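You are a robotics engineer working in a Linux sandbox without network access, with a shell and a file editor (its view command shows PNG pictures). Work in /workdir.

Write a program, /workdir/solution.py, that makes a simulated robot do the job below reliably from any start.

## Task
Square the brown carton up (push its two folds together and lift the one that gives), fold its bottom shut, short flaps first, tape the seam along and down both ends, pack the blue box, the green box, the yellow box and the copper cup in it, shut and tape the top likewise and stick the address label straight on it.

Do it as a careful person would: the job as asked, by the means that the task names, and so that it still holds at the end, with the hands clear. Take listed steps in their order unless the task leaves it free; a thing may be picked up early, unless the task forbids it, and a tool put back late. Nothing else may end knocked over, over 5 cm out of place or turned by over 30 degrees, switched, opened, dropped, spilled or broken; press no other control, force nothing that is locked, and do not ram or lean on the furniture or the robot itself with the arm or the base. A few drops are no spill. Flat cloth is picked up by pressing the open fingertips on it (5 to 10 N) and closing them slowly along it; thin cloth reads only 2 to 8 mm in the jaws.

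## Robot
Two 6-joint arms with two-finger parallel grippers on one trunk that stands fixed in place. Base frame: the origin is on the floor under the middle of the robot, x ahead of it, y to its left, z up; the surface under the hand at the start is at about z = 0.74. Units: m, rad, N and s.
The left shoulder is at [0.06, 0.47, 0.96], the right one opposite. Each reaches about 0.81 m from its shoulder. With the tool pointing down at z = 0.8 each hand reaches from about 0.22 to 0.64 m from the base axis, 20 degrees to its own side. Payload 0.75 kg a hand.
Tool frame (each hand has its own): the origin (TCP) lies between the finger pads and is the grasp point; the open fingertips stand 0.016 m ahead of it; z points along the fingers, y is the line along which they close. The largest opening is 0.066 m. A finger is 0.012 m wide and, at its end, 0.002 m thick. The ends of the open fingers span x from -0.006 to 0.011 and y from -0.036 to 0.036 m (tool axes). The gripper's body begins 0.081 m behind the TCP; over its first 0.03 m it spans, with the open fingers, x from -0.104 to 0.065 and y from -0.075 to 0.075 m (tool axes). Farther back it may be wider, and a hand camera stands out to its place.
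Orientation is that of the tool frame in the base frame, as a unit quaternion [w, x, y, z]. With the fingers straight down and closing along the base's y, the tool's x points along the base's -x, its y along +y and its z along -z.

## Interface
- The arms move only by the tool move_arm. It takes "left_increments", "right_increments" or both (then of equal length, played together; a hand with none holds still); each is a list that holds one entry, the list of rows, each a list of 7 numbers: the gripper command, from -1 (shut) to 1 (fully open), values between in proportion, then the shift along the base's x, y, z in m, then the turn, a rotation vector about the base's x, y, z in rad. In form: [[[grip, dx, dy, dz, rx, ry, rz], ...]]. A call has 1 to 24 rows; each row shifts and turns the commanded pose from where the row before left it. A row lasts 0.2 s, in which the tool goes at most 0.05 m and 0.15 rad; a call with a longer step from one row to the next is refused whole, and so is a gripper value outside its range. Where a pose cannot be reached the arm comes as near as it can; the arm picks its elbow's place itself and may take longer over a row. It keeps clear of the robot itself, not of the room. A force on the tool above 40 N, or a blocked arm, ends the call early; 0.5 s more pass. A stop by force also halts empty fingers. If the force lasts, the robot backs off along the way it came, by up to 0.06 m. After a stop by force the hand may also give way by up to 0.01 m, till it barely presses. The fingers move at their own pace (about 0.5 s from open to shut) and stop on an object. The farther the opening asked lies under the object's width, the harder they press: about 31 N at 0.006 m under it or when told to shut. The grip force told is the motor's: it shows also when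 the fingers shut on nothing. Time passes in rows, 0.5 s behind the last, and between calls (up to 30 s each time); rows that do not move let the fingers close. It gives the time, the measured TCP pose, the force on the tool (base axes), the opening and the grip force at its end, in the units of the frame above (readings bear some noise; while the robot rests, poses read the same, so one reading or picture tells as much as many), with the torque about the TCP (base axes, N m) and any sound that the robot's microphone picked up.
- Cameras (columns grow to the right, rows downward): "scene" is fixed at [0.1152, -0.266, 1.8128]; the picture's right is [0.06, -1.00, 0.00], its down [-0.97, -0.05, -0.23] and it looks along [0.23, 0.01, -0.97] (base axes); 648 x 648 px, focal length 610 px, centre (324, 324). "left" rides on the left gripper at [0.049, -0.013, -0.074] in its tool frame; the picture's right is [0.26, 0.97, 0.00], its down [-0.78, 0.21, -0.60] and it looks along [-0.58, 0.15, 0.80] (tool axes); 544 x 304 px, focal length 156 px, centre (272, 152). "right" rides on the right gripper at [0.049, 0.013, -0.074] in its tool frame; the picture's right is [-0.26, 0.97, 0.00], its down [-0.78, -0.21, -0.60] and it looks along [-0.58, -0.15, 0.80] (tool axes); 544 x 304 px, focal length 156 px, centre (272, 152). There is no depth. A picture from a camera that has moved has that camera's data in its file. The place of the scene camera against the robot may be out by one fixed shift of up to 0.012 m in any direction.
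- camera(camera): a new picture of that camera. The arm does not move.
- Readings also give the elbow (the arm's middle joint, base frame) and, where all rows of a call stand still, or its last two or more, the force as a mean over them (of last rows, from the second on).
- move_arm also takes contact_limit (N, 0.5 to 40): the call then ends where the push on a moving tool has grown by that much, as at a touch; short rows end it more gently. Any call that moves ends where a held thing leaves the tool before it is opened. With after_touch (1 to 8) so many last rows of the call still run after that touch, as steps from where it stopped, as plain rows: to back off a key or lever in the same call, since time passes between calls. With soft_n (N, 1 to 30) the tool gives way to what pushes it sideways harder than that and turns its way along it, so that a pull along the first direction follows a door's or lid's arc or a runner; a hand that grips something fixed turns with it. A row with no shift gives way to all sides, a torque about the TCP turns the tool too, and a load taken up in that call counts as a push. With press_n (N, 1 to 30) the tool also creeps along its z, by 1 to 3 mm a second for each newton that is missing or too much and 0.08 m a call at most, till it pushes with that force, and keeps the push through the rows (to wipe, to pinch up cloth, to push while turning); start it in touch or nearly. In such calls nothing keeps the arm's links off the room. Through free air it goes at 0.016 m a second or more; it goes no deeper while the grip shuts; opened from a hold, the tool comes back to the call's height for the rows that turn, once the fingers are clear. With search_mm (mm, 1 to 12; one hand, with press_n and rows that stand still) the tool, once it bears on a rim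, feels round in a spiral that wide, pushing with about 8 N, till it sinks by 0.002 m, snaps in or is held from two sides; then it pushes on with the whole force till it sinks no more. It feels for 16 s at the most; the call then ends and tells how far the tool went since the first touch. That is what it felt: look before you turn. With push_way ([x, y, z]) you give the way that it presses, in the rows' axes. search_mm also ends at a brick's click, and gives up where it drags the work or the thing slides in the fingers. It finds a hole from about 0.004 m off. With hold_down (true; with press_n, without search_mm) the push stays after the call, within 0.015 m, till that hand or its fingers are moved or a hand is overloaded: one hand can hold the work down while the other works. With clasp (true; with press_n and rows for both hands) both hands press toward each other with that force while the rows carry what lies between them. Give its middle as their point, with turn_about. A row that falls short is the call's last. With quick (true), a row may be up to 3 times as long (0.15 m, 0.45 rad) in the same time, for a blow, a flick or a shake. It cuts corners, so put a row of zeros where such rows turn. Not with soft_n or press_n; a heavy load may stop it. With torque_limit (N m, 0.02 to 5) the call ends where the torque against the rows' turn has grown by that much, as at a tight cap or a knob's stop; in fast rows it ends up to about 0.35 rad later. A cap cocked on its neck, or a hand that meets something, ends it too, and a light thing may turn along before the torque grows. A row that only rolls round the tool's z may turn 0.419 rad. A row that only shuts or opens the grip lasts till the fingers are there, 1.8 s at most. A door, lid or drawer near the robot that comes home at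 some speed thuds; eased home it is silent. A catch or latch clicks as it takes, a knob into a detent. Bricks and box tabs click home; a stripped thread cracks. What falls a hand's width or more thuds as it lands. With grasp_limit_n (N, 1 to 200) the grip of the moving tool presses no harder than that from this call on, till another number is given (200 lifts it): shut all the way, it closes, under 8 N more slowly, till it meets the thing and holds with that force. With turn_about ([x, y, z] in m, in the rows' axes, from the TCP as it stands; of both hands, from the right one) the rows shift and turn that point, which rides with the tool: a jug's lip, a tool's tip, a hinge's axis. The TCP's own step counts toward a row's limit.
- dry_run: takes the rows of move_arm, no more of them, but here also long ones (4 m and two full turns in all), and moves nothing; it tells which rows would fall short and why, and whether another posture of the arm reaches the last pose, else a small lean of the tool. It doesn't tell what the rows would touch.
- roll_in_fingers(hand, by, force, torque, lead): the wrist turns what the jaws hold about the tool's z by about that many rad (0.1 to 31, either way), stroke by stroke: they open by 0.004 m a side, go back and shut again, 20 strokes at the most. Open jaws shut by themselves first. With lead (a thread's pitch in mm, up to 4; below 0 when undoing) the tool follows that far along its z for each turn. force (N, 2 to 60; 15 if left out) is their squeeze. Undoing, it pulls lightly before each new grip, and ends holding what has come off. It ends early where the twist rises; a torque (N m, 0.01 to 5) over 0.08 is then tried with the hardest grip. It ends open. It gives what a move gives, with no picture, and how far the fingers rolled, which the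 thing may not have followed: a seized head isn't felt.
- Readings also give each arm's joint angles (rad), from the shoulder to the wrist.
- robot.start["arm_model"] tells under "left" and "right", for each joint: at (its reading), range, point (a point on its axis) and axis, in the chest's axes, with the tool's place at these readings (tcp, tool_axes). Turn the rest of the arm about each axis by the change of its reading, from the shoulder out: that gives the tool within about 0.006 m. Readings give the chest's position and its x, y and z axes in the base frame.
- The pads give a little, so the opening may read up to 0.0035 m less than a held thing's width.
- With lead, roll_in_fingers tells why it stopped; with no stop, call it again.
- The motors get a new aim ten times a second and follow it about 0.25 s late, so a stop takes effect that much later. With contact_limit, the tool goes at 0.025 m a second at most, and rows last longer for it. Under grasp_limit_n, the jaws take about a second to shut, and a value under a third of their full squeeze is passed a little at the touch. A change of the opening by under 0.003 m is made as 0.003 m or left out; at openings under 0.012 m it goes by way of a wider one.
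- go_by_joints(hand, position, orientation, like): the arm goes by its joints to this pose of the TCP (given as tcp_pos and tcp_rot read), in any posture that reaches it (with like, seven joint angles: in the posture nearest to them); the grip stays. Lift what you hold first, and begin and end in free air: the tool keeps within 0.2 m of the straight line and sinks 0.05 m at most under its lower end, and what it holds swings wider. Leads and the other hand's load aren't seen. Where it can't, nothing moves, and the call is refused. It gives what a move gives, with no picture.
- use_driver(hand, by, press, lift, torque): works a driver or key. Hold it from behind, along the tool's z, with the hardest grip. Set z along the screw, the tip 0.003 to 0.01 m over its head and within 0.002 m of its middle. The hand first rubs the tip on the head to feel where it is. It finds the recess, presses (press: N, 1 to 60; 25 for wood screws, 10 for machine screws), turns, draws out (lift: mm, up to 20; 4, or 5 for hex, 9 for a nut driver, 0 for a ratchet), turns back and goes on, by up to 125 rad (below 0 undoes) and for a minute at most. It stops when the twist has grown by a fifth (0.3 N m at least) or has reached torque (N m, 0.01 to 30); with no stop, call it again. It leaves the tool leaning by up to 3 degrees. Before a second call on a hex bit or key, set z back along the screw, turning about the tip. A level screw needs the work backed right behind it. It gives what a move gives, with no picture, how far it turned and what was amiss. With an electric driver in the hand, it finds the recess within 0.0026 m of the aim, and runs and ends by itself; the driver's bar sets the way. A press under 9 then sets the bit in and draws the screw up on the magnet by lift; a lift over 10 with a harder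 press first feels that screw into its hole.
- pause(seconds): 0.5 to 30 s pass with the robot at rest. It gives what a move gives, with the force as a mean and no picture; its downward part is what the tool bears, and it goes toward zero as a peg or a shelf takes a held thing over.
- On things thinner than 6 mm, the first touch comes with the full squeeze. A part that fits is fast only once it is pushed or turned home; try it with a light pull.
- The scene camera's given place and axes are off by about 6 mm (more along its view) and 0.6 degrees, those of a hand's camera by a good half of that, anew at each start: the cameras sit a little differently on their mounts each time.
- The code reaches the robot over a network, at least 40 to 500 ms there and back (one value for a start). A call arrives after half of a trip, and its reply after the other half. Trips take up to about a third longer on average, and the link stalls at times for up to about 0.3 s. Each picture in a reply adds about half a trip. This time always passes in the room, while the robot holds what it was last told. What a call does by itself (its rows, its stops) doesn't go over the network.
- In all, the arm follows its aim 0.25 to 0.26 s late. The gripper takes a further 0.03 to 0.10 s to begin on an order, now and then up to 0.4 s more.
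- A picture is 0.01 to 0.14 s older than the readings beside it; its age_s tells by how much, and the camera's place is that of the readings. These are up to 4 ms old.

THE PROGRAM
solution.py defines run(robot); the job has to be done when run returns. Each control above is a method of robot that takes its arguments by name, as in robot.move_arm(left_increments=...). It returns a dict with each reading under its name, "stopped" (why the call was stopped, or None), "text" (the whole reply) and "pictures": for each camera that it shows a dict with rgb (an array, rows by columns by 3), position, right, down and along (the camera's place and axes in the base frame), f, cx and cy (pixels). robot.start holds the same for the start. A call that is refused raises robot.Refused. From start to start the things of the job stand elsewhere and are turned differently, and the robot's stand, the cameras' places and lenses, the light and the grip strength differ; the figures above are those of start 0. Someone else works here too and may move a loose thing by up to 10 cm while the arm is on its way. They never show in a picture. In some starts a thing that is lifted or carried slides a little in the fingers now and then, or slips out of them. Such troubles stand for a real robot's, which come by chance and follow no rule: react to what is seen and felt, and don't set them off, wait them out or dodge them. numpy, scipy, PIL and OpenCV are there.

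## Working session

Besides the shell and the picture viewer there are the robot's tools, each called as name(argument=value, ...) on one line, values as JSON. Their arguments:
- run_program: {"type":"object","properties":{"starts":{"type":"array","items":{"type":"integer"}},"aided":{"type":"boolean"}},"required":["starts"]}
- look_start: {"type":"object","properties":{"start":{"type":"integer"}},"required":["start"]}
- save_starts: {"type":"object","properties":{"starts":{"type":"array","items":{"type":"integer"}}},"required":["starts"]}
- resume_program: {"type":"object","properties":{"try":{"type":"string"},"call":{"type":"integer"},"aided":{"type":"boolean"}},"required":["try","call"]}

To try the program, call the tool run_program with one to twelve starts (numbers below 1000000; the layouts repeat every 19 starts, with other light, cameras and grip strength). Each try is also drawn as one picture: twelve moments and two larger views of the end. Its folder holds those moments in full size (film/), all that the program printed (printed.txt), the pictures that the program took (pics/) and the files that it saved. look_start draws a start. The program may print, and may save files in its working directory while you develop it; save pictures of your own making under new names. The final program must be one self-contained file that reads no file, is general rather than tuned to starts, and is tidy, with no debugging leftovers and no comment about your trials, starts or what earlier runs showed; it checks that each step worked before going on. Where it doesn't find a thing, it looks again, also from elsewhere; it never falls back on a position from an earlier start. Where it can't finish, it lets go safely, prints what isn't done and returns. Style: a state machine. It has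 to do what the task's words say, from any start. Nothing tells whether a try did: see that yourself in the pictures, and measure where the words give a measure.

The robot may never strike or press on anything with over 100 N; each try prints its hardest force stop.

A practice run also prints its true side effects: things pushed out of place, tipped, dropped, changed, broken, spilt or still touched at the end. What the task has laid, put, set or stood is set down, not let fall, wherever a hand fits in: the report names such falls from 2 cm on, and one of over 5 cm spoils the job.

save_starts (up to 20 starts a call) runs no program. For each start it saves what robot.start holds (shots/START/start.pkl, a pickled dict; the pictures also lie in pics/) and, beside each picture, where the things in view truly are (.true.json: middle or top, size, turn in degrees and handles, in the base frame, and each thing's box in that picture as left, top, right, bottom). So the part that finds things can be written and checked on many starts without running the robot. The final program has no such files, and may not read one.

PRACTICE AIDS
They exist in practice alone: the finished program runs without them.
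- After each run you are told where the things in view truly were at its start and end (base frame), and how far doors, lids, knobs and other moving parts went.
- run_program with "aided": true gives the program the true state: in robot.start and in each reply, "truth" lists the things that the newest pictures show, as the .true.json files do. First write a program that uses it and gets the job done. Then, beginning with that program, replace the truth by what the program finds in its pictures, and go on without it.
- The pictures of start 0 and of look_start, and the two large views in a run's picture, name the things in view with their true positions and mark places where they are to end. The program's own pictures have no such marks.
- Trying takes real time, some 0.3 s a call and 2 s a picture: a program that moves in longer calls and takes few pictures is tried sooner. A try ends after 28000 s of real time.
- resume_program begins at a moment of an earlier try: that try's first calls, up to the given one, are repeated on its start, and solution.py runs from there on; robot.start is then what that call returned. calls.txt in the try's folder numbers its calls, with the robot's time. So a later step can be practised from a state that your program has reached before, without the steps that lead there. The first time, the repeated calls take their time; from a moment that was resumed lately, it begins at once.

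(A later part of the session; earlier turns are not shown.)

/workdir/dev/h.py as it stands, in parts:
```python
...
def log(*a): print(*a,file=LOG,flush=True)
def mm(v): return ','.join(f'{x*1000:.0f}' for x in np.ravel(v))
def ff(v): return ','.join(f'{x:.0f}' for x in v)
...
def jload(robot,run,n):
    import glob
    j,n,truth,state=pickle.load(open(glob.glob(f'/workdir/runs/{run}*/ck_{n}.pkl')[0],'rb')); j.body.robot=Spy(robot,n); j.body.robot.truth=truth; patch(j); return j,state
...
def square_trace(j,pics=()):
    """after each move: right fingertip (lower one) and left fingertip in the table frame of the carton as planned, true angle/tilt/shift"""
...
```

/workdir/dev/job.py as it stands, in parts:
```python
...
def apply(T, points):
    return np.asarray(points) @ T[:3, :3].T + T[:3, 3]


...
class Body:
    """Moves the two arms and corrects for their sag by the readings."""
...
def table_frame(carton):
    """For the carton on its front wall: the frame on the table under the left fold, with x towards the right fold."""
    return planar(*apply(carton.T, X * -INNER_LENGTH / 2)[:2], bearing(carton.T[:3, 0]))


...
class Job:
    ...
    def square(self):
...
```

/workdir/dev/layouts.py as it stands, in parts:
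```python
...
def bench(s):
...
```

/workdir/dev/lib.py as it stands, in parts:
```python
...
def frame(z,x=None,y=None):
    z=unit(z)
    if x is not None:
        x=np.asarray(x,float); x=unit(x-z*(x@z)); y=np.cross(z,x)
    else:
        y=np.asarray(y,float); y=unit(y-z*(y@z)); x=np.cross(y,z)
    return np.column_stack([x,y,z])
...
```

```bash
cd /workdir; cat src/90_job.py dev/h.py
```

```text
# ---------------------------------------------------------------- the job

STEPS = ["square the carton", "fold and tape the bottom", "pack the carton", "fold and tape the top", "stick the label on"]
MOST_VISITS, MOST_SETBACKS = 24, 25


class Job:
    """The state machine. Each state looks, does what is still missing and names the next state."""

    def __init__(self, robot):
        self.body = Body(robot)
        self.bench = Bench(self.body)
        self.strips = self.steps_done = 0

    def run(self):
        state, visits, setbacks = "survey", Counter(), 0
        while state != "done":
            visits[state, self.steps_done] += 1
            if visits[state, self.steps_done] > MOST_VISITS or setbacks > MOST_SETBACKS:
                return self.give_up()
            try:
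                state = getattr(self, state)()
            except Setback as setback:
                print(f"{state}: {setback}")
                setbacks += 1
                state = self.recover(state)
        print("The carton is packed, taped and labelled.")

    def survey(self):
        self.bench.survey()
        return "square"

    def square(self):
        bench, carton = self.bench, self.bench.carton
        bench.refresh()
        if deg(carton.angle) > 85:
            self.steps_done = 1
            return "fold_short"
        plan = squaring_place(bench, bench.solids(carton, *bench.items))
        if plan is None:
            raise Setback("there is no room to square the carton")
        room = squaring_room(bench, plan)
        if store_one(bench, items_in(bench, room + [WORK_AREA]), room + [WORK_AREA]):
            return "square"
        if any(draw_nearer(bench, item) for item in bench.items if not within_reach(bench, item)):
            return "square"
        if items_in(bench, room):
            plan = squaring_place(bench, bench.solids(carton))
        if plan is None:
            clear_one(bench, room)
        elif plan.place is carton.T:
            raise_walls(bench, plan)
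        elif not slide(bench, self.body.right, carton, plan.place):
            raise Setback("the carton cannot be drawn to its place")
        return "square"

    def labelling_worth(self, carton, solids):
        shut = carton.as_if()
        shut.set_flaps(shut.short, SQUARE)
        shut.set_flaps(shut.long, SQUARE)
        return 0.3 + least_score(plan_label(self.body.left, self.bench.feeder, shut, solids))

    def sealing_worth(self, carton, solids):
        score = least_score(plan_long_flaps(self.body, carton, solids).values())
        if score > 0:
            score = min(score, least_score(plan_taping(self.body, carton, solids).values()))
        if score > 0 and carton.rigid:
            score = min(score, max(self.labelling_worth(carton, solids), 0.3))
        return score

    def folding_worth(self, carton, solids):
        score = least_score(plan_short_flaps(self.body, carton, solids).values())
        return score if score < 0.5 else min(score, 0.5 + max(self.sealing_worth(carton, solids), 0) / 2)

    def fold_short(self):
        bench, carton = self.bench, self.bench.carton
        bench.refresh()
        if not bring(bench, UPRIGHT if carton.rigid else BOTTOM_UP, (-90, -80, -70, -54, -48, -42), self.folding_worth):
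            return "fold_short"
        fold_short_flaps(bench, plan_short_flaps(self.body, carton, bench.solids(carton, *bench.items)))
        return "fold_long"

    def fold_long(self):
        bench, carton = self.bench, self.bench.carton
        bench.refresh()
        if not bring(bench, UPRIGHT if carton.rigid else BOTTOM_UP, range(-54, -29, 4), self.sealing_worth):
            return "fold_long"
        fold_long_flaps(bench, plan_long_flaps(self.body, carton, bench.solids(carton, *bench.items)))
        self.strips = 0
        return "fetch_gun"

    def check_flaps(self):
        """Long flaps that have hardly been bent were jammed by the short ones."""
        self.bench.park()
        self.bench.fit_flaps()
        return "fold_long" if self.bench.carton.least_bend > rad(22) else "fold_short"

    def fetch_gun(self):
        take_gun(self.bench)
        return "tape"

    def tape(self):
        self.strips += 1
        set_swing(self.bench)
        strip = Strip(self.bench)
        strip.look()
        strip.up_the_wall()
        strip.along_the_top()
        strip.down_the_wall()
        strip.cut()
        return "return_gun"

    def return_gun(self):
        self.bench.park(self.body.left)
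        lay_gun(self.bench)
        return "check_tape"

    def check_tape(self):
        bench, carton = self.bench, self.bench.carton
        bench.park()
        bench.fit_flaps()
        if not seam_is_taped(bench.refresh(), carton) or min(tab_length(bench, arm) for arm in self.body.arms) < 0.03:
            return "fold_long"
        self.steps_done += 1
        if carton.rigid:
            return "label"
        carton.rigid = True
        return "pack"

    def packing_worth(self, carton, solids):
        if carton.T[1, 3] > PACKING_LEFTMOST:
            return -np.inf
        return least_score(plan_packing(self.body.right, item, carton, solids) for item in make_items())

    def pack(self):
        bench = self.bench
        view = bench.refresh()
        if bench.carton.way == UPRIGHT and is_packed(bench, view, bench.items[0]):
            bench.items.pop(0)
        if not bench.items:
            self.steps_done = 3
            return "fold_short"
        if bring(bench, UPRIGHT, range(-30, 11, 8), self.packing_worth):
            pack(bench, bench.items[0])
        return "pack"

    def label(self):
        bench, carton = self.bench, self.bench.carton
        bench.refresh()
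        if not bring(bench, UPRIGHT, range(-60, -29, 10), self.labelling_worth):
            return "label"
        taking, laying = plan_label(self.body.left, bench.feeder, carton, bench.solids(carton))
        take_label(bench, taking)
        lay_label(bench, laying)
        return "press_label"

    def press_label(self):
        bench = self.bench
        view = bench.refresh()
        bench.label.T = label_place(bench.carton)
        if not bench.refine(bench.label, view):
            return "label"
        press_label(bench)
        return "finish"

    def finish(self):
        bench, gun = self.bench, self.bench.gun
        bench.refresh()
        if np.linalg.norm((gun.T - gun.home)[:3, 3]) < 0.035 and abs(wrap(bearing(gun.T[:3, 0]) - bearing(gun.home[:3, 0]))) < rad(22):
            return "done"
        take_gun(bench)
        lay_gun(bench)
        return "finish"

    def recover(self, state):
        """Free the hands after a setback, and name the state to go on with."""
        body, bench = self.body, self.bench
        with_gun = bench.gun.T is None and bench.gun.home is not None and holds_gun(body.right)
        if with_gun and state in ("fetch_gun", "tape") and self.strips < 3:
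            body.back_off(body.right)
            return "tape"
        if bench.gun.T is None and not with_gun:
            bench.gun.T = bench.gun.home
        for arm in body.arms:
            with contextlib.suppress(Setback):
                let_go(bench, arm, keep=with_gun and arm is body.right)
        if with_gun and state != "finish":
            return "return_gun"
        if with_gun:
            with contextlib.suppress(Setback):
                lay_gun(bench)
        return {"fold_long": "check_flaps", "fetch_gun": "check_flaps", "tape": "check_flaps",
                "return_gun": "check_tape", "label": "press_label"}.get(state, state)

    def give_up(self):
        with contextlib.suppress(Setback):
            if self.recover("return_gun") == "return_gun":
                self.return_gun()
            self.bench.park()
        print("Not done:", "; ".join(STEPS[self.steps_done:]))


def run(robot):
    Job(robot).run()
from job import *
import job as J, pickle, time
from PIL import Image
np.set_printoptions(precision=4,suppress=True,linewidth=200)
LOG=open('log.txt','w')
def log(*a): print(*a,file=LOG,flush=True)
def mm(v): return ','.join(f'{x*1000:.0f}' for x in np.ravel(v))
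def ff(v): return ','.join(f'{x:.0f}' for x in v)
class Spy:
    def __init__(s,robot,n=0): s.r=robot; s.n=n; s.truth={}; s.start=robot.start; s.Refused=robot.Refused; s.take(robot.start)
    def take(s,r):
        for t in r.get('truth') or []: s.truth[t['name']]=t
    def __getattr__(s,name):
        def f(**k):
            try: r=getattr(s.r,name)(**k)
            except s.Refused as e: log('  refused',s.n,name,str(e)[:90]); raise
            s.n+=1; s.take(r); s.last=r
            if r.get('stopped') or 'out of reach' in r['text']: log('  !',s.n,name,(r.get('stopped') or '')[:90],[l[:170] for l in r['text'].split('\n') if 'out of reach' in l])
            if 'heard' in r['text']: log('   ',s.n,[l for l in r['text'].split('\n') if 'heard' in l])
            return r
        return f
def shot(b,name=None,cam='scene'):
    b.robot.truth={k:v for k,v in b.robot.truth.items() if not k.startswith('brown')}
    r=b.call('camera',camera=cam); P=r['pictures'][cam]
    if name: Image.fromarray(P['rgb']).save(f'p_{name}.png'); pickle.dump(dict(P=P,truth=r.get('truth'),q={a.side:a.read_joints for a in b.arms},w={a.side:a.width for a in b.arms}),open(f'p_{name}.pkl','wb'))
    return P
def cent(b,tag=''):
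    log(b.robot.n,tag,' '.join(f"{''.join(w[0] if w!='back' else 'k' for w in n.split()[2:]) or 'c'}({mm(t['centre'])})"+(f"={t['now']:.0f}" if 'now' in t else f"y{t['yaw']:.0f}t{t['tilt']}") for n,t in sorted(b.robot.truth.items()) if 'carton' in n and 'centre' in t))
def things(b,tag=''):
    log(b.robot.n,tag,' '.join(f"{n.split()[0]}({mm(t['centre'])})y{t['yaw']:.0f}t{t['tilt']}" for n,t in sorted(b.robot.truth.items()) if n.split()[0] in('blue','green','yellow','copper','address')))
def st(b,a,tag=''): log(b.robot.n,tag,a.side[0],'p',mm(a.pose[:3,3]),'e',mm(a.pose[:3,3]-a.aim[:3,3]),'lead',mm(a.lead[:3]),'F',ff(a.force),'w',mm([a.width]))
def ck(b,name,**extra):
    r=b.robot; b.robot=None; pickle.dump((b,r.n,r.truth,extra),open(f'ck_{name}.pkl','wb')); b.robot=r; log('CK',name,r.n)
def load(robot,f):
    b,n,truth,extra=pickle.load(open('/workdir/runs/'+f,'rb')); b.robot=Spy(robot,n); b.robot.truth=truth; return b,extra
def tbox(b,*names):
    return [(planar(*t['centre'][:2],rad(t['yaw']),t['centre'][2]),np.array(t['size'])/2) for n,t in b.robot.truth.items() if n in names]
ITEMS=('blue box','green box','yellow box','copper cup')
def true_carton(b,T):
    """shift/turn the expected pose T onto the truth (front wall or other walls)"""
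    Tt=b.robot.truth; W={k:vec(*Tt['brown carton '+k+' wall']['centre']) for k in('left','right','back') if 'brown carton '+k+' wall' in Tt}
    if 'brown carton' in Tt: W['front']=vec(*Tt['brown carton']['centre']); yaw=rad(Tt['brown carton']['yaw'])
    else: yaw=bearing(W['right']-W['left'])
    T=planar(0,0,wrap(yaw-bearing(T[:3,0]),math.pi),0)@T; out=[]
    for k,c in W.items():
        offs=[s*T[:3,0]*.112 for s in(1,-1)] if k in('left','right') else [s*T[:3,1]*.0765 for s in(1,-1)]
        out.append([c-o for o in offs])
    best=min(itertools.product(*out),key=lambda cs:np.std(cs,0).sum()); T[:3,3]=np.mean(best,0); return T
def trace(b,fn):
    """call fn after every Body.move"""
    m=Body.move
    def move(s,*a,**k):
        r=m(s,*a,**k); fn(); return r
    Body.move=move; return lambda:setattr(Body,'move',m)
FURNITURE=[ROBOT_PLATE]
def terr(w):
    Tt=w.body.robot.truth; out=[]
    for t in w.known():
        n={'carton':'brown carton','tape gun':'red tape gun'}.get(t.name,t.name)
        if n not in Tt: continue
        T=t.T@t.wall(True,-1) if t is w.carton else t.T@pose(X*.0965) if n=='leaflet' else t.T
        out.append(f"{t.name[:4]}({mm(T[:2,3]-Tt[n]['centre'][:2])};{deg(wrap(bearing(t.T[:3,0])-rad(Tt[n]['yaw']+(90 if n in('label feeder','leaflet') else 0)),math.pi)):.0f})")
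    return ' '.join(out)
def save(w,name,**extra):
    b=w.body; r=b.robot; b.robot=None; pickle.dump((w,r.n,r.truth,extra),open(f'ck_{name}.pkl','wb')); b.robot=r; log('CK',name,r.n)
def restore(robot,f):
    w,n,truth,extra=pickle.load(open('/workdir/runs/'+f,'rb')); w.body.robot=Spy(robot,n); w.body.robot.truth=truth; return w,extra
def overlay(w,view,name,things=None,scale=2):
    from v import draw
    Image.fromarray(draw(view,things or w.known(),scale)).save(f'p_{name}.png')

import traceback
def jsave(j,name,state):
    b=j.body; r=b.robot; b.robot=None; pickle.dump((j,r.n,r.truth,state),open(f'ck_{name}.pkl','wb')); b.robot=r
def jload(robot,run,n):
    import glob
    j,n,truth,state=pickle.load(open(glob.glob(f'/workdir/runs/{run}*/ck_{n}.pkl')[0],'rb')); j.body.robot=Spy(robot,n); j.body.robot.truth=truth; patch(j); return j,state
def status(j):
    w=j.bench; C=w.carton; Tt=j.body.robot.truth
    if C.T is None: return ''
    a=[t['now'] for n,t in Tt.items() if n.startswith('brown') and n.endswith('wall') and 'now' in t]
    fl=lambda d:','.join(f'{deg(v):.0f}' for v in d.values())
    tf=' '.join(''.join(x[0] if x!='back' else 'k' for x in n.split()[2:4])+f"{t['now']:.0f}" for n,t in sorted(Tt.items()) if n.startswith('brown') and n.endswith('flap') and abs(t.get('now',0))>4)
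    return f"C({mm(C.T[:2,3])}) y{deg(bearing(C.T[:3,0])):.0f} r{deg(math.atan2(C.T[2,1],C.T[2,2])):.0f} a{deg(C.angle):.0f}/{a and round(a[0])} s{fl(C.short)} l{fl(C.long)} [{tf}] err {terr(w).split()[0]}"
def drive(j,state,until,limit=14,setbacks=3,pics=False):
    w=j.bench; ref=Bench.refresh
    def refresh(s,*a,**k):
        try: v=ref(s,*a,**k)
        finally: log('   ',j.body.robot.n,'seen',status(j))
        if pics: overlay(w,v,str(j.body.robot.n))
        return v
    Bench.refresh=refresh; lk=Bench.look; last=[]
    def look(s,*a,**k):
        v=lk(s,*a,**k); last[:]=last[-1:]+[(v,{t.name:t.T for t in s.all},copy.deepcopy(vars(s.carton)))]; return v
    Bench.look=look
    for k in range(limit):
        n=j.body.robot.n; jsave(j,n,state)
        if state in until or not state: break
        log(n,state); t0=time.process_time()
        try: state=getattr(j,state)()
        except Setback as e:
            log('  SETBACK',j.body.robot.n,e,[f.name for f in traceback.extract_tb(e.__traceback__)][1:]); jsave(j,f'sb{j.body.robot.n}',last); last and overlay(w,last[-1][0],f'sv{j.body.robot.n}',scale=1); shot(j.body,f'sb{j.body.robot.n}'); setbacks-=1
            if setbacks<=0: break
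            try: state=j.recover(state)
            except Setback as e: log('  recover failed',e)
        except Exception: log(traceback.format_exc()[-900:]); break
    n=j.body.robot.n; jsave(j,n,state); log(n,'END',state,terr(w)); Bench.refresh=ref; Bench.look=lk
def walls(b,tag=''):
    T=b.robot.truth; out=[]
    for n,k in(('brown carton','f'),('brown carton left wall','l'),('brown carton right wall','r'),('brown carton back wall','k')):
        if n in T: out.append(f"{k}({mm(T[n]['centre'])})"+(f"={T[n]['now']:.0f}" if 'now' in T[n] else f"y{T[n]['yaw']:.0f}t{T[n]['tilt']}"))
    log(b.robot.n,tag,' '.join(out))
def watch_log():
    wg=J.watch_gun
    def watch(bench,*g):
        h=wg(bench,*g); a=bench.body.right; t=bench.body.robot.truth.get('red tape gun'); T=a.pose@h; G=np.linalg.inv(bench.carton.seam_frame)@T
        log('   gun',bench.body.robot.n,'swing %.0f'%deg(swing_of(h)),'rv',ff(deg(turn_of(h[:3,:3]@gun_in_hand(swing_of(h))[:3,:3].T))),'roller',mm(apply(G,ROLLER)),'pv',mm(apply(np.linalg.inv(h),GUN_PIVOT)[::2]),'err',mm(T[:3,3]-t['centre']) if t else None,'w',mm([a.width]))
        return h
    J.watch_gun=watch

def patch(j):
    for k,v in dict(strips=0,steps_done=1).items(): vars(j).setdefault(k,v)
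    for a in j.body.arms: vars(a).setdefault('held',None)
    vars(j.bench).setdefault('label',Thing("label",2*LABEL_HALF,WHITE))

def tab_log():
    ts=J.tape_shows
    def shows(view,carton,line):
        r=ts(view,carton,line); k=len([f for f in __import__('os').listdir('.') if f.startswith('p_tab')]); log('   tape',k,view.camera.name,''.join('#' if x else '.' for x in r))
        if view.camera.arm:
            P=np.array([[(line[0][0],a,-d) for a in np.arange(-.08,.08,.001)] for d in np.arange(-.01,.11,.001)])
            im=(sample(view.rgb,view.project(apply(carton.seam_frame,P)))*330).clip(0,255).astype(np.uint8); im[10::10,:6]=255; Image.fromarray(im).save(f'p_tab{k}.png')
        return r
    J.tape_shows=shows

def acts_log():
    import os
    def wrapf(n):
        f=getattr(J,n)
        def g(bench,*a,**k):
            log('  >',bench.body.robot.n,n,*[getattr(x,'name',None) or x.side for x in a if isinstance(x,(Arm,Thing,Carton))]); return f(bench,*a,**k)
        setattr(J,n,g)
    for n in 'slide raise_walls pinch_and_lead clasp_and_lead take'.split(): wrapf(n)
def full(robot,run=None,n=None,until=('done',),setbacks=6,limit=120):
    t=time.time(); acts_log(); watch_log(); tab_log()
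    j,s=jload(robot,run,n) if run else (Job(Spy(robot)),'survey')
    drive(j,s,until,limit,setbacks); shot(j.body,'end'); things(j.body); log('real %.0f s'%(time.time()-t))

def flap_trace(j,pics=(),cam='scene'):
    w=j.bench; b=j.body; F=np.linalg.inv(w.carton.seam_frame); k=[0]
    def fn():
        T=b.robot.truth; e='bottom' if w.carton.upper_end==BOTTOM else 'top'; o='top' if e=='bottom' else 'bottom'
        fl=lambda e:' '.join(f"{T[n]['now']:.0f}" if n in T else '-' for x in('front','back','left','right') for n in[f'brown carton {x} {e} flap'])
        c=T['brown carton']; log(' ',k[0],b.robot.n,'L',mm(apply(F,b.left.tip)),'R',mm(apply(F,b.right.tip)),'|',fl(e),'|',fl(o),'| c',mm(apply(F,vec(*c['centre']))),'y%.0f t%s'%(c['yaw'],c['tilt']))
        if k[0] in pics: shot(b,f'k{k[0]}',cam)
        k[0]+=1
    return trace(b,fn),fn

def arm_trace(j,arms=None):
    b=j.body; k=[0]
    def fn():
        c=b.robot.truth.get('brown carton',{})
        log(k[0],b.robot.n,*[f"{a.side[0]} e{mm(a.pose[:3,3]-a.aim[:3,3])} ld{mm(a.lead[:3])} F{ff(a.force)} |" for a in arms or b.arms],mm(c.get('centre',0)),c.get('yaw'),c.get('tilt')); k[0]+=1
    return trace(b,fn),fn

def gun_state(j,tag=''):
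    w=j.bench; a=j.body.right; w.glance(); h=J.watch_gun(w); G=np.linalg.inv(w.carton.seam_frame)@a.pose@h; d=G[:3,0]
    log(j.body.robot.n,tag,'roller',mm(apply(G,ROLLER)),'lean %.0f'%deg(math.atan2(d[0],-d[2])),'sw %.0f'%deg(swing_of(h)),'F',ff(w.carton.seam_frame[:3,:3].T@a.force),'C',mm(w.carton.T[:2,3]),'%.0f'%deg(bearing(w.carton.T[:3,0])))

def square_trace(j,pics=()):
    """after each move: right fingertip (lower one) and left fingertip in the table frame of the carton as planned, true angle/tilt/shift"""
    w=j.bench; b=j.body; F=np.linalg.inv(table_frame(w.carton)); k=[0]; c0=vec(*b.robot.truth['brown carton']['centre'])
    def fn():
        T=b.robot.truth; c=T['brown carton']; r=b.right; tips=[apply(F@r.pose,FINGERTIP+Y*s*r.width/2) for s in(1,-1)]; low=min(tips,key=lambda p:p[2])
        a=[t['now'] for n,t in T.items() if n.endswith('left wall') and 'now' in t]
        log(k[0],b.robot.n,'R',mm(low),'F',ff(F[:3,:3]@r.force),'| L',mm(apply(F,b.left.tip)),'F',ff(F[:3,:3]@b.left.force),'| a',a and round(a[0]),'c',mm(F[:3,:3]@(vec(*c['centre'])-c0)),'y%.0f t%s'%(c['yaw'],c['tilt']))
        if k[0] in pics: shot(b,f'k{k[0]}'); shot(b,f'r{k[0]}','right'); shot(b,f'l{k[0]}','left')
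        k[0]+=1
    return trace(b,fn)

def roller_state(j,look=True):
    w=j.bench; a=j.body.right; h=WG(w) if look else w.gun.hold; G=np.linalg.inv(w.carton.seam_frame)@a.pose@h; d=G[:3,0]; ax=-G[:3,2]
    return '(%s) ln%.0f tl%.0f yw%.0f sw%.0f'%(mm(apply(G,ROLLER)),deg(math.atan2(d[0],-d[2])),deg(math.asin(ax[2])),deg(math.atan2(-ax[0],ax[1])),deg(swing_of(h)))
WG=J.watch_gun
def heard(b):
    h,b.heard=b.heard,[]; return ''.join(x[0] for x in h) or '-'
```

```bash
cd /workdir; cat src/55_items.py src/70_packing.py src/80_label.py
```

```text
# ---------------------------------------------------------------- picking and placing

# Items that are in the way go to the left; from one arm to the other they go by way of the middle.
STORE, HANDOVER = vec(0.34, 0.27, 0), vec(0.36, 0.04, 0)
ITEM_SPACING = 0.036
WORK_AREA = (planar(0.45, -0.25, 0), vec(0.3, 0.25, 0.05))


def azimuths(item):
    return rad(np.arange(0, 360, 20)) if item.round else (0, math.pi)


def any_grips(item):
    """Tool poses in the item's frame that take it by its middle, and their costs."""
    grips, costs = [], []
    askew = rad([(0, 0)] if item.round else [(0, 0), (10, 0), (-10, 0), (0, 15), (0, -15), (0, 25), (0, -25)])
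    for azimuth, tilt, (roll, skew), flip in itertools.product(azimuths(item), rad([0, 15, 30, 45, 55]), askew, (0, math.pi)):
        if 2 * item.half[1] / math.cos(skew) + 0.012 * abs(skew) > FULL_OPENING - 0.01:
            continue
        way = heading(azimuth)
        height = max(item.half[2] - 0.02, 0.008 + 0.007 * math.sin(tilt) + 0.03 * abs(roll) - item.half[2])
        grip = tips_at(way * 0.008 * math.sin(tilt) + Z * height, turn(way * roll) @ leaning(way, tilt) @ turn(Z * flip))
        grips.append(planar(0, 0, skew, 0) @ grip)
        costs.append(0.3 * tilt + 2 * abs(roll) + 1.2 * abs(skew))
    return np.array(grips), np.array(costs)


def as_held(item, grip):
    """A box that is taken askew turns square between the closing fingers."""
    return grip if item.round else planar(0, 0, -wrap(bearing(grip[:3, 1]) - SQUARE, math.pi), 0) @ grip


def open_for(item):
    return min(2 * item.half[1] + 0.024, FULL_OPENING)


def descents(down):
    """For each tool pose, the path that comes down to it."""
    above = down.copy()
    above[:, :3, 3] += Z * 0.05 - down[:, :3, 2] * 0.02
    return np.stack([above, down], 1)


def load_balls(item, grip):
    """The item as balls in the frame of the tool that holds it."""
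    radius = np.linalg.norm(item.half[1:])
    centres = np.linspace(-1, 1, 3)[:, None] * X * max(item.half[0] - radius / 2, 0)
    return np.column_stack([apply(np.linalg.inv(grip), centres), np.full(3, radius)])


def check_hold(arm, item):
    if abs(arm.width - 2 * item.half[1]) > 0.008:
        raise Setback(f"the {item.name} is not between the fingers")


def take(bench, arm, item, grip, way):
    """Go over the item, look at it once more, grip it and lift it."""
    body, solids = bench.body, bench.solids(item)
    bench.park(body.other(arm))
    choice = arm.choose(descents(item.T @ grip[None]), 0, solids, open_for(item), (way,))
    if choice is None:
        raise Setback(f"the {item.name} is out of reach")
    body.reach(arm, choice, open_for(item), solids + item.boxes())
    bench.look_closely(arm, item)
    down = item.T @ grip
    body.go({arm: moved(down, Z * 0.026 - down[:3, 2] * 0.005)}, fix=2, within=0.0015)
    body.go({arm: down}, pace=0.01, fix=2, within=0.0015)
    body.grip(arm, 0)
    check_hold(arm, item)
    arm.held = item, as_held(item, grip)
    arm.load = load_balls(*arm.held)
    body.go({arm: moved(down, Z * 0.06)}, pace=0.015, fix=1, within=0.005)
    check_hold(arm, item)


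def set_down(body, arm, item, down):
    """Lower the held item to the tool pose down and open the fingers."""
    check_hold(arm, item)
    body.move({arm: moved(down, Z * 0.006)}, pace=0.01, fix=2, within=0.0015)
    body.move({arm: down}, pace=0.003, fix=1, within=0.0015)
    arm.load, arm.held = NO_LOAD, None
    body.grip(arm, min(2 * item.half[1] + 0.012, FULL_OPENING))


def free_places(bench, item, near, zone=()):
    """Poses for the item with room all round it, the nearest to a point first."""
    solids = bench.solids(item) + zone
    spots = bench.spots[solids.distance(bench.spots + Z * 0.01) > item.half[1] + ITEM_SPACING]
    for x, y, _ in sorted(spots, key=lambda spot: np.linalg.norm(flat(spot - near))):
        for yaw in rad([0, 60, 120, 30, 90, 150] if not item.round else [0, 90]):
            T = item.at(x, y, yaw)
            if solids.gap([(T, item.half)]) > ITEM_SPACING:
                yield T
                yield T @ pose(R=turn(Z * math.pi))


def plan_transfer(bench, item, goals):
    """The arm, the grip and the way down with which the item gets to the first of the goals that it can."""
    solids, (grips, costs) = bench.solids(item), any_grips(item)
    worth = {(arm, way): arm.rate(descents(item.T @ grips), solids, open_for(item), (way,))[0] - costs
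             for way in (False, True) for arm in bench.body.arms}
    held = np.array([as_held(item, grip) for grip in grips])
    for goal in itertools.islice(goals, 400 * any(np.isfinite(scores).any() for scores in worth.values())):
        for (arm, way), scores in worth.items():
            able = np.flatnonzero(np.isfinite(scores) & (scores > scores.max() - 0.3))
            choice = len(able) and arm.choose(descents(goal @ held[able]), scores.max() - scores[able], solids, open_for(item), (way,))
            if choice and choice.score > 0.5:
                return arm, grips[able[choice.index]], choice
    return None


def deliver(bench, arm, choice):
    body, (item, grip) = bench.body, arm.held
    body.travel(arm, choice.joints[0], bench.solids(item), gently=True)
    item.T = choice.poses[1] @ np.linalg.inv(grip)
    set_down(body, arm, item, choice.poses[1])
    body.go({arm: choice.poses[0]}, fix=1, within=0.005)


def let_go(bench, arm, keep=False):
    """Get the hand clear. An item that it holds is set down at a free place; with keep, the fingers stay shut."""
    body = bench.body
    body.rebase(arm)
    if arm.held and abs(arm.width - 2 * arm.held[0].half[1]) > 0.008:
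        arm.held = None
    if not keep and not arm.held:
        arm.load = NO_LOAD
        body.grip(arm, min(arm.width + 0.012, FULL_OPENING))
    if np.abs(arm.read_joints - HOME).max() > 0.2:
        body.back_off(arm)
    if arm.held:
        item, grip = arm.held
        choice = next(filter(None, (arm.choose(descents(T @ grip[None]), 0, bench.solids(item), open_for(item), (arm.flipped,))
                                    for T in free_places(bench, item, item.T[:3, 3]))), None)
        if choice is None:
            raise Setback(f"there is no place for the {item.name}")
        deliver(bench, arm, choice)


def transfer(bench, item, goals):
    """Carry the item to one of the goals, or else nearer to where both arms can get at it; False if it cannot be moved."""
    def from_handover(T):
        return np.linalg.norm(flat(T[:3, 3] - HANDOVER))

    nearer = (T for T in free_places(bench, item, HANDOVER) if from_handover(T) < from_handover(item.T) - 0.03)
    plan = plan_transfer(bench, item, goals) or plan_transfer(bench, item, nearer)
    if plan:
        arm, grip, choice = plan
        take(bench, arm, item, grip, choice.joints[0, 4] < 0)
        deliver(bench, arm, choice)
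    return bool(plan)


def store_one(bench, items, zone):
    """Move one of the items to the side, out of the zone; False if none of them can be moved."""
    return any(transfer(bench, item, free_places(bench, item, STORE, zone)) for item in sorted(items, key=lambda item: -item.T[1, 3]))


def slide_path(thing, goal):
    return [thing.T, *between(thing.T, goal, steps(thing.T, goal, 0.03, 0.15))]


def slide(bench, arm, thing, goal, opening=FULL_OPENING):
    """Press the open fingertips on the thing's upper side and draw it to the goal; False if the arm cannot."""
    body, paths, costs = bench.body, [], []
    for azimuth, tilt in itertools.product(rad(np.arange(0, 360, 15)), rad([0, 20, 40, 55])):
        R = leaning(heading(azimuth), tilt)
        grip = np.linalg.inv(thing.T) @ tips_at(apply(thing.T, thing.top) + Z * 0.006 * math.sin(tilt), R)
        if thing is bench.carton or abs(grip[1, 1]) * opening / 2 < thing.half[1] - 0.007:
            path = [T @ grip for T in slide_path(thing, goal)]
            paths.append([moved(path[0], Z * 0.05), *path, moved(path[-1], Z * 0.05)])
            costs.append(0.3 * tilt)
    choice = arm.choose(paths, np.array(costs), bench.solids(thing), opening) if paths else None
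    if choice is None:
        return False
    bench.park(body.other(arm))
    body.reach(arm, choice, opening, bench.solids())
    bench.confirm(thing)
    body.go({arm: moved(choice.poses[1], Z * 0.003)}, pace=0.01, fix=2, within=0.0015)
    body.press(arm, -Z, 9, choice.poses[2:-1], pace=0.008)
    for _ in range(2):
        body.press(arm, -Z, 9, [choice.poses[-2]], wait=1, pace=0.008)
    thing.T = goal
    body.go({arm: moved(arm.aim, Z * (choice.poses[-1] - arm.aim)[2, 3])}, fix=1, within=0.005)
    return True


def within_reach(bench, item):
    """Whether a hand could take the item, were the other loose things out of its way."""
    solids, (grips, costs) = bench.solids(bench.carton, *bench.items), any_grips(item)
    return item.round or any(arm.choose(descents(item.T @ grips), costs, solids, open_for(item)) for arm in bench.body.arms)


def draw_nearer(bench, item):
    """Slide a box that cannot be gripped to where it can; False if there is no such way."""
    solids, (grips, costs) = bench.solids(item), any_grips(item)
    for far, way, spin in itertools.product((0.03, 0.06, 0.09), rad([180, 210, 150, 240, 120]), rad([0, -30, 30, -60, 60])):
        goal = moved(item.T @ pose(R=turn(Z * spin)), heading(way) * far)
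        if solids.gap([(T, item.half) for T in slide_path(item, goal)[1:]]) > 0.006:
            for arm in bench.body.arms:
                choice = arm.choose(descents(goal @ grips), costs, solids, open_for(item))
                if choice and choice.score > 0.6 and slide(bench, arm, item, goal, 0.045):
                    return True
    return False


def make_room(bench, item, zone):
    """For an item that no hand can get at: move a neighbour away, or else the item itself."""
    around = [(item.T, item.half + 0.03)]
    neighbours = [other for other in bench.items if other is not item and Solids(around).gap(other.boxes()) < 0.03]
    if not store_one(bench, neighbours, zone + around) and (item.round or not draw_nearer(bench, item)):
        raise Setback(f"there is no way to move the {item.name}")


def items_in(bench, zone):
    return [item for item in bench.items if Solids(zone).gap(item.boxes()) < 0.014]


def clear_one(bench, zone):
    """Take a step towards having no item in the zone; False if there is none."""
    inside = items_in(bench, zone)
    if inside and not store_one(bench, inside, zone):
        make_room(bench, inside[0], zone)
    return bool(inside)
# ---------------------------------------------------------------- packing

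FLOOR = TABLE + 0.0068
# The hand fits into the carton only leaning, and with its fingertips no lower than this over the floor.
PACKING_TILT, PACKING_HEIGHT, PACKING_ACROSS = rad(23), 0.037, 0.038
# Beside the carton there has to be room in which the right arm can take an item.
PACKING_LEFTMOST = -0.165
# Places along the carton: where an item goes down, how far it sweeps the one before it aside, and where it stays.
SLOTS = {"green box": (-0.03, -0.034, -0.034), "yellow box": (0.034, -0.04, 0.034),
         "blue box": (-0.018, 0.04, 0.036), "copper cup": (-0.022, -0.022, -0.022)}


def packing_grips(item):
    """Tool poses in the item's frame. A box is held by one end, so that the other can reach down to the floor."""
    point, pitch = vec(0, 0, item.half[2] - 0.009), 0.0
    if not item.round:
        point = vec(item.half[0] * 0.62, 0, item.half[2] - 0.012)
        along, up = point[[0, 2]] + item.half[[0, 2]]
        pitch = math.asin(PACKING_HEIGHT / math.hypot(along, up)) - math.atan2(up, along)
    return np.array([planar(0, 0, azimuth, 0) @ tips_at(point, leaning(X, PACKING_TILT - pitch)) for azimuth in azimuths(item)])


def packing_frame(carton):
    """Frame on the carton's floor with x along the seam and y away from the right arm."""
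    yaw = wrap(bearing(carton.T[:3, 0]) + rad(30), math.pi) - rad(30)
    return planar(*carton.T[:2, 3], yaw, FLOOR)


def plan_packing(arm, item, carton, solids):
    """How the item, held in a packing grip, is lowered into the carton, makes room there and comes to its place."""
    frame, (enter, sweep, rest) = packing_frame(carton), SLOTS[item.name]

    def tool(along, height):
        skew = np.clip(abs(along) - 0.022, 0, 0.018) * np.sign(along) * rad(16) / 0.018
        point = vec(along, PACKING_ACROSS - 0.25 * max(height - 0.06, 0), PACKING_HEIGHT + height)
        return frame @ tips_at(point, leaning(heading(math.pi / 2 - skew), PACKING_TILT))

    path = [tool(enter / 3, 0.165), tool(enter / 3, 0.045), tool(enter, 0.038), tool(enter, 0.009),
            tool(sweep, 0.009), tool(rest, 0.007), tool(rest, 0), tool(rest / 2, 0.045), tool(0, 0.165)]
    return arm.choose([path], 0, solids, ways=(False,))


def packing_grip(arm, item, T, solids):
    """The grip in which the arm can take the item at the pose T to pack it, or None."""
    grips = packing_grips(item)
    choice = arm.choose(descents(T @ grips), 0, solids, open_for(item), ways=(False,))
    return grips[choice.index] if choice and choice.score > 0.5 else None


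def is_packed(bench, view, item):
    """Whether the item is seen in the carton, or was put there and is not seen elsewhere."""
    frame = packing_frame(bench.carton)
    if not bench.locate(item, view):
        floor = view.project(apply(frame, np.stack(np.mgrid[-0.1:0.1:CELL, -0.065:0.065:CELL, 0.02:0.021], -1)[:, :, 0]))
        hue = sample(view.hsv[..., 0], floor)
        if (sample(view.mask(item.tint), floor) * (np.abs(hue - np.median(hue)) > 7)).sum() > 15:
            return True
    return (np.abs(apply(np.linalg.inv(frame), item.T[:3, 3])[:2]) < (HALF_LENGTH, HALF_WIDTH)).all()


def pack(bench, item):
    """Take one step towards having the item in the carton."""
    body, arm, carton, solids = bench.body, bench.body.right, bench.carton, bench.solids(item)
    grip = packing_grip(arm, item, item.T, solids)
    if grip is None:
        handy = (T for T in free_places(bench, item, vec(0.34, -0.03, 0))
                 if all(packing_grip(arm, item, moved(T, Y * shift), solids) is not None for shift in (0.012, -0.005)))
        if not transfer(bench, item, handy):
            make_room(bench, item, [(planar(0.34, -0.03, 0), vec(0.08, 0.06, 0.05))])
        return
    choice = plan_packing(arm, item, carton, bench.solids(carton, item))
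    take(bench, arm, item, grip, False)
    body.travel(arm, choice.joints[0], solids, gently=True)
    body.go({arm: choice.poses[0]}, fix=2, within=0.002)
    for T in choice.poses[1:6]:
        body.go({arm: T}, pace=0.008, fix=2, within=0.0015)
    set_down(body, arm, item, choice.poses[6])
    item.T = choice.poses[6] @ np.linalg.inv(grip)
    for T in choice.poses[7:]:
        body.go({arm: T}, pace=0.012, fix=1, within=0.002)
# ---------------------------------------------------------------- labelling

# The fingertips hold the label this far from its middle; it goes on the top this far from the seam, towards the front.
LABEL_HELD, LABEL_ASIDE = 0.044, 0.028
LABEL_OPENING, LETTING_GO = 0.03, 0.012
LABEL_DROOP = rad(14)


def label_place(carton):
    """Where the label is to lie; its x points to the end that the left hand holds."""
    frame = carton.seam_frame
    return moved(frame @ pose(Z * CARD / 2, turn(Z * math.pi)), carton.T[:3, 1] * -LABEL_ASIDE)


def laying_path(place, grip):
    """The label's far end touches first; the hand comes down on an arc round it, lets go and draws back."""
    length = LABEL_HALF[0] + LABEL_HELD
    shifts = [Z * height - X * 0.55 * min(height, 0.06) ** 2 / length for height in (0.1, 0.06, 0.04, 0.02, 0.006)]
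    return [place @ moved(grip, shift) for shift in shifts + [(0, 0, 0.01), (0.03, 0, 0.012), (0.06, 0, 0.06)]]


def plan_label(arm, feeder, carton, solids):
    """How the hand takes the label off the feeder by its end, and how it lays it on the carton."""
    grips, costs = [], []
    for tilt, skew, flip in itertools.product(rad([26, 33, 40]), rad([0, 15, -15, 30, -30]), (1, -1)):
        grips.append(tips_at(X * LABEL_HELD, turn(-Y * tilt) @ turn(Z * skew) @ axes(-X, y=flip * Z)))
        costs.append(tilt - rad(26) + 0.5 * abs(skew))
    shifts = (0.04, 0, 0.04), (0.035, 0, 0), (0, 0, 0), (0.02, 0, 0.03), (0.04, 0, 0.14)
    taking = np.array([[feeder.label @ moved(grip, shift) for shift in shifts] for grip in grips])
    laying = np.array([laying_path(label_place(carton), grip) for grip in grips])
    costs = np.where(arm.hand_gap(laying, Solids(carton.boxes()), 0).min(1) > 0.002, costs, np.inf)
    plans = []
    for way in (False, True):
        scores = np.minimum(*(arm.rate(paths, solids, LABEL_OPENING, (way,))[0] for paths in (taking, laying))) - costs
        i = np.argmax(scores)
        plans.append([arm.choose(paths[i:i + 1], costs[i], solids, LABEL_OPENING, (way,)) for paths in (taking, laying)])
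    return max(plans, key=least_score)


def plan_dab(arm, point, solids, opening):
    """How the fingertips come down on a point, side by side across the label."""
    paths, costs = [], []
    for way, tilt in itertools.product((0, math.pi), rad([0, 12, -12, 24, -24])):
        paths.append([point @ tips_at(Z * height, leaning(heading(way), tilt)) for height in (0.025, 0.006)])
        costs.append(abs(tilt))
    return arm.choose(paths, np.array(costs), solids, opening, ways=(False,))


def dab(body, arm, choice, **options):
    body.go({arm: choice.poses[1]}, pace=0.01, fix=2, within=0.002)
    body.press(arm, -Z, 8, wait=8, **options)


def take_label(bench, taking):
    body, arm = bench.body, bench.body.left
    body.reach(arm, taking, LABEL_OPENING, bench.solids())
    for T in taking.poses[1:3]:
        body.go({arm: T}, pace=0.008, fix=3)
    body.grip(arm, 0)
    body.go({arm: list(taking.poses[3:])}, pace=0.008)
    arm.load = np.array([(0, 0, 0.06, 0.04)])


def watch_label(bench, grip):
    """The grip as the scene camera shows it: the label hangs from the fingers, and is thought of as bent level."""
    arm, label = bench.body.left, bench.label
    level = arm.pose @ np.linalg.inv(grip)
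    label.T = swung(level, arm.tip, level[:3, 1] * -(math.acos(abs(grip[2, 1])) + LABEL_DROOP))
    view = bench.look()
    adjust([view], [label], [pose_knob(label, "T", pose(arm.tip, level[:3, :3]), (0.003, 0.004, 0.001, 0.02, 0.1, 0.15))])
    if view.agreement(label, [])[0] < 0.3:
        raise Setback("the label is not seen in the hand")
    normal = label.T[:3, 2]
    return np.linalg.inv(swung(label.T, arm.tip, unit(np.cross(normal, Z)) * math.acos(normal[2]))) @ arm.pose


def lay_label(bench, laying):
    """The left hand lays the label down, and the right holds it there while the left lets go."""
    body, place = bench.body, label_place(bench.carton)
    left, right = body.arms
    body.travel(left, laying.joints[0], bench.solids(), gently=True)
    body.go({left: laying.poses[0]}, fix=2)
    path = laying_path(place, watch_label(bench, np.linalg.inv(place) @ moved(laying.poses[5], Z * -0.01)))
    left.load = NO_LOAD
    for T in path[:5]:
        body.go({left: T}, pace=0.006, fix=2)
    holding = plan_dab(right, place @ pose(X * -0.04), bench.solids(bench.carton) + left.boxes(), 0)
    if holding:
        body.reach(right, holding, 0, bench.solids())
        dab(body, right, holding, hold_down=True)
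    left.opening = LETTING_GO
    body.go({left: [path[5], path[5], path[5], path[6]]}, pace=0.004)
    body.go({left: path[7]}, pace=0.01, fix=1, within=0.005)
    if holding:
        body.go({right: holding.poses[0]}, fix=1, within=0.005)


def press_label(bench):
    """Dab the label down all over; wiping would drag the carton along."""
    body, arm, carton = bench.body, bench.body.right, bench.carton
    on_carton = np.linalg.inv(carton.T) @ bench.label.T
    for i, (opening, along) in enumerate(itertools.product((0.016, 0.054), np.linspace(-0.047, 0.047, 6))):
        if i % 3 == 2:
            bench.glance()
        choice = plan_dab(arm, carton.T @ on_carton @ pose(X * along), bench.solids(carton), opening)
        if choice is None:
            raise Setback("the label is out of reach")
        if np.abs(choice.joints[0] - arm.joints).max() > 0.5 or arm.opening != opening:
            body.reach(arm, choice, opening, bench.solids())
        body.go({arm: choice.poses[0]})
        dab(body, arm, choice)
        body.go({arm: choice.poses[0]})
```

```bash
cd /workdir; ls runs | tail -15; for r in 63 73; do d=$(ls -d runs/127*start$r*); echo $d; grep -v '^    [0-9]* \[' $d/log.txt | cut -c1-200 | head -40; done
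```

```text
124_start45
124_start46
124_start50
124_start54
125_start40
126_start40
127_start58
127_start59
127_start61
127_start63
127_start64
127_start65
127_start73
128_start59
129_start59
runs/127_start63
0 survey
88 square
    89 seen C(405,-73) y-85 r90 a3/2 s0,0,0,0 l0,0,0,0 [] err cart(1,3;0)
  > 89 take left yellow box
112 square
    116 seen C(405,-73) y-85 r90 a3/2 s0,0,0,0 l0,0,0,0 [] err cart(1,3;0)
  > 116 take left green box
140 square
    144 seen C(405,-73) y-85 r90 a3/2 s0,0,0,0 l0,0,0,0 [] err cart(1,3;0)
  > 144 slide right carton
159 square
    163 seen C(374,-71) y-93 r90 a2/2 s0,0,0,0 l0,0,0,0 [] err cart(1,3;-0)
  > 163 raise_walls
242 square
    248 seen C(385,9) y76 r90 a46/18 s0,0,0,0 l3,0,-1,22 [] err cart(-40,-134;1)
  > 248 slide right carton
266 square
    270 seen C(346,-111) y38 r90 a39/2 s0,0,0,0 l2,1,3,17 [] err cart(-119,-87;0)
  > 270 slide right carton
286 square
    291 seen C(306,-81) y28 r90 a40/2 s0,0,0,0 l2,4,21,12 [] err cart(-131,-66;0)
  SETBACK 291 there is no room to square the carton ['square']
294 square
    295 seen C(306,-81) y28 r90 a40/[] s0,0,0,0 l2,5,21,12 [] err cart(-131,-66;0)
  > 295 slide right carton
312 square
    316 seen C(431,5) y-160 r90 a9/178 s0,0,0,0 l2,7,14,5 [] err cart(-1,2;0)
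  SETBACK 316 there is no room to square the carton ['square']
319 square
    320 seen C(431,5) y-160 r90 a9/[] s0,0,0,0 l2,7,14,5 [] err cart(-1,2;0)
  SETBACK 320 there is no room to square the carton ['square']
323 square
    324 seen C(431,5) y-160 r90 a9/[] s0,0,0,0 l2,7,14,5 [] err cart(-1,2;0)
  SETBACK 324 there is no room to square the carton ['square']
325 END square cart(-1,2;0) labe(1,17;-8) tape(4,3;1) gree(-4,10;-1) yell(-1,1;1) blue(-2,5;1) copp(-1,2;-76) leaf(-7,11;3)
326  address(404,324,815)y-101t0 blue(544,274,756)y19t0 copper(222,193,761)y-90t0 green(543,324,754)y-160t0 yellow(293,277,752)y-1t0
real 1216 s
runs/127_start73
0 survey
91 square
    92 seen C(534,-239) y-99 r90 a2/178 s0,0,0,0 l0,0,0,0 [] err cart(-1,-3;0)
  > 92 take left copper cup
116 square
    120 seen C(534,-239) y-99 r90 a2/178 s0,0,0,0 l0,0,0,0 [] err cart(-1,-3;0)
  > 120 take left yellow box
144 square
    149 seen C(534,-239) y-99 r90 a2/178 s0,0,0,0 l0,0,0,0 [] err cart(-1,-3;0)
  > 149 slide right blue box
166 square
    171 seen C(534,-239) y-99 r90 a2/178 s0,0,0,0 l0,0,0,0 [] err cart(-1,-3;0)
  > 171 take right blue box
197 square
    202 seen C(534,-239) y-99 r90 a2/178 s0,0,0,0 l0,0,0,0 [] err cart(-1,-3;0)
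  > 202 take left blue box
229 square
    233 seen C(534,-239) y-99 r90 a2/178 s0,0,0,0 l0,0,0,0 [] err cart(-1,-3;0)
  > 233 slide right carton
247 square
    251 seen C(440,-192) y-86 r90 a2/178 s0,0,0,0 l0,0,0,0 [] err cart(-1,-2;-1)
  > 251 raise_walls
329 square
    332 seen C(468,30) y-99 r90 a20/160 s0,0,0,0 l-0,-3,4,-3 [] err cart(-0,-2;0)
  > 332 take left yellow box
355 square
    359 seen C(468,29) y-99 r90 a20/160 s0,0,0,0 l-0,-3,4,-3 [] err cart(-0,-3;0)
  > 359 slide right carton
375 square
    379 seen C(457,-114) y-79 r90 a3/178 s0,0,0,0 l-0,-3,4,-3 [] err cart(0,-3;-0)
  > 379 raise_walls
  SETBACK 427 the folds do not give ['square', 'g', 'raise_walls', 'crack_open']
436 square
    442 seen C(465,-114) y-82 r90 a14/13 s0,0,0,0 l-0,-3,4,-3 [] err cart(0,-3;-1)
  > 442 raise_walls
498 square
    502 seen C(465,-109) y-81 r90 a93/93 s0,0,0,0 l1,-1,-0,-2 [] err cart(-0,-3;-0)
502 fold_short
    503 seen C(465,-109) y-81 r90 a93/93 s0,0,0,0 l1,-1,-0,-2 [] err cart(-0,-3;-0)
  > 503 pinch_and_lead right
```

```bash
cd /workdir; cat >> dev/h.py <<'E'

def pick(robot,*cands):
    """the (run, call) among the candidates whose clock matches this resume"""
    import glob
    def t(c):
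        for l in open(glob.glob(f'/workdir/runs/{c[0]}*/calls.txt')[0]):
            p=l.split()
            if p and p[0].rstrip(':.')==str(c[1]): return float(re.findall(r'[\d.]+',l)[1])
    return min(cands,key=lambda c:abs(t(c)-robot.start['clock']))
E
sed -n 158,162p runs/127_start63/calls.txt | cut -c1-150
cat > solution.py <<'E'
import sys; sys.path.insert(0,'/workdir/dev')
from h import *
def run(robot):
    j,s=jload(robot,*pick(robot,('127_start63',159),('127_start73',247)))
    w=j.bench; rw=J.raise_walls
    def traced(bench,plan):
        log('shift',mm(plan.shift),'aside',mm(apply(np.linalg.inv(table_frame(bench.carton)),plan.frame[:3,3])),'fence z',ff(100*np.linalg.inv(plan.frame)[:3,:3]@plan.fence.poses[2][:3,2]),'flip',plan.lifter.index)
        square_trace(j); pr=Body.press
        def press(s,*a,**k):
            r=pr(s,*a,**k); c=s.robot.truth['brown carton']; log('  press',r,mm(c['centre']),c['yaw'],c['tilt'],[round(t['now']) for n,t in s.robot.truth.items() if n.endswith('left wall') and 'now' in t]); return r
        Body.press=press
        rw(bench,plan)
    J.raise_walls=traced
    j.square()
E
```

```text
158 287.5 s move_arm
159 288.6 s move_arm
160 290.2 s go_by_joints
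161 291.7 s go_by_joints
162 293.3 s go_by_joints
```

resume_program(try="127_start73", call=247, aided=true)

```text
start 73: the program ran to its end; ended at 593 s after 84 calls; force stops 0; side effects: none; picture: runs/130_start73/film.png
truly, at the start (base frame, m): blue box middle [0.597, -0.031, 0.756], turned -68.0 degrees; brown carton inside top [0.491, -0.229, 0.818], turned -99.0 degrees; green box middle [0.387, 0.153, 0.754], turned 134.0 degrees; yellow box middle [0.431, -0.036, 0.752], turned -155.0 degrees; copper cup middle [0.341, 0.011, 0.761], turned -29.0 degrees; address label middle [0.577, 0.134, 0.815], turned -88.0 degrees; brown carton back bottom flap middle [0.425, -0.371, 0.751], turned to 0.0 degrees (shut 90.0, open 0.0); brown carton back wall middle [0.513, -0.384, 0.751], turned to 178.0 degrees (shut 90.0, open 0.0); brown carton right bottom flap middle [0.424, -0.406, 0.744], turned to -0.0 degrees (shut 90.0, open 0.0); brown carton right wall middle [0.508, -0.419, 0.744], turned to 2.0 degrees (shut 90.0, open 0.0); brown carton back top flap middle [0.601, -0.397, 0.751], turned to 0.0 degrees (shut 90.0, open 0.0); brown carton front bottom flap middle [0.448, -0.222, 0.742], turned to 0.0 degrees (shut 90.0, open 0.0); brown carton right top flap middle [0.592, -0.431, 0.744], turned to -0.0 degrees (shut 90.0, open 0.0); brown carton left bottom flap middle [0.457, -0.188, 0.748], turned to 0.0 degrees (shut 90.0, open 0.0); brown carton left wall middle [0.541, -0.201, 0.748], turned to 2.0 degrees (shut 90.0, open 0.0); label feeder middle [0.603, 0.135, 0.777], turned -88.0 degrees
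truly, at the end (base frame, m): brown carton middle [0.45, -0.177, 0.742], turned -85.0 degrees; blue box middle [0.553, 0.281, 0.756], turned -180.0 degrees; brown carton inside top [0.406, -0.181, 0.818], turned -85.0 degrees; green box middle [0.387, 0.153, 0.754], turned 134.0 degrees; yellow box middle [0.444, 0.281, 0.752], turned 178.0 degrees; copper cup middle [0.337, 0.281, 0.761], turned -36.0 degrees; address label middle [0.577, 0.134, 0.815], turned -88.0 degrees; brown carton right bottom flap middle [0.375, -0.291, 0.818], turned to 0.5 degrees (shut 90.0, open 0.0); brown carton right wall middle [0.46, -0.284, 0.819], turned to 93.0 degrees (shut 90.0, open 0.0); brown carton back bottom flap middle [0.361, -0.176, 0.895], turned to 0.0 degrees (shut 90.0, open 0.0); brown carton back wall middle [0.45, -0.169, 0.895], turned to 87.0 degrees (shut 90.0, open 0.0); brown carton right top flap middle [0.544, -0.277, 0.818], turned to -0.0 degrees (shut 90.0, open 0.0); brown carton back top flap middle [0.538, -0.161, 0.895], turned to 0.0 degrees (shut 90.0, open 0.0); brown carton front bottom flap middle [0.362, -0.184, 0.743], turned to 1.3 degrees (shut 90.0, open 0.0); brown carton left bottom flap middle [0.356, -0.069, 0.818], turned to 0.0 degrees (shut 90.0, open 0.0); brown carton left wall middle [0.44, -0.061, 0.818], turned to 93.0 degrees (shut 90.0, open 0.0)
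truly, parts that move: brown carton back bottom flap turns from 90 (shut) to 0 (open) degrees: 0 at the start, 0 to 0 on the way, 0 at the end; brown carton back wall turns from 90 (shut) to 0 (open) degrees: 178 at the start, 45 to 178 on the way, 87 at the end; brown carton right bottom flap turns from 90 (shut) to 0 (open) degrees: -0 at the start, -0 to 0.5 on the way, 0.5 at the end; brown carton right wall turns from 90 (shut) to 0 (open) degrees: 2 at the start, 2 to 135 on the way, 93 at the end; brown carton back top flap turns from 90 (shut) to 0 (open) degrees: 0 at the start, 0 to 0 on the way, 0 at the end; brown carton front bottom flap turns from 90 (shut) to 0 (open) degrees: 0 at the start, 0 to 1.4 on the way, 1.3 at the end; brown carton right top flap turns from 90 (shut) to 0 (open) degrees: -0 at the start, -0 to -0 on the way, -0 at the end; brown carton left bottom flap turns from 90 (shut) to 0 (open) degrees: 0 at the start, 0 to 0 on the way, 0 at the end
```

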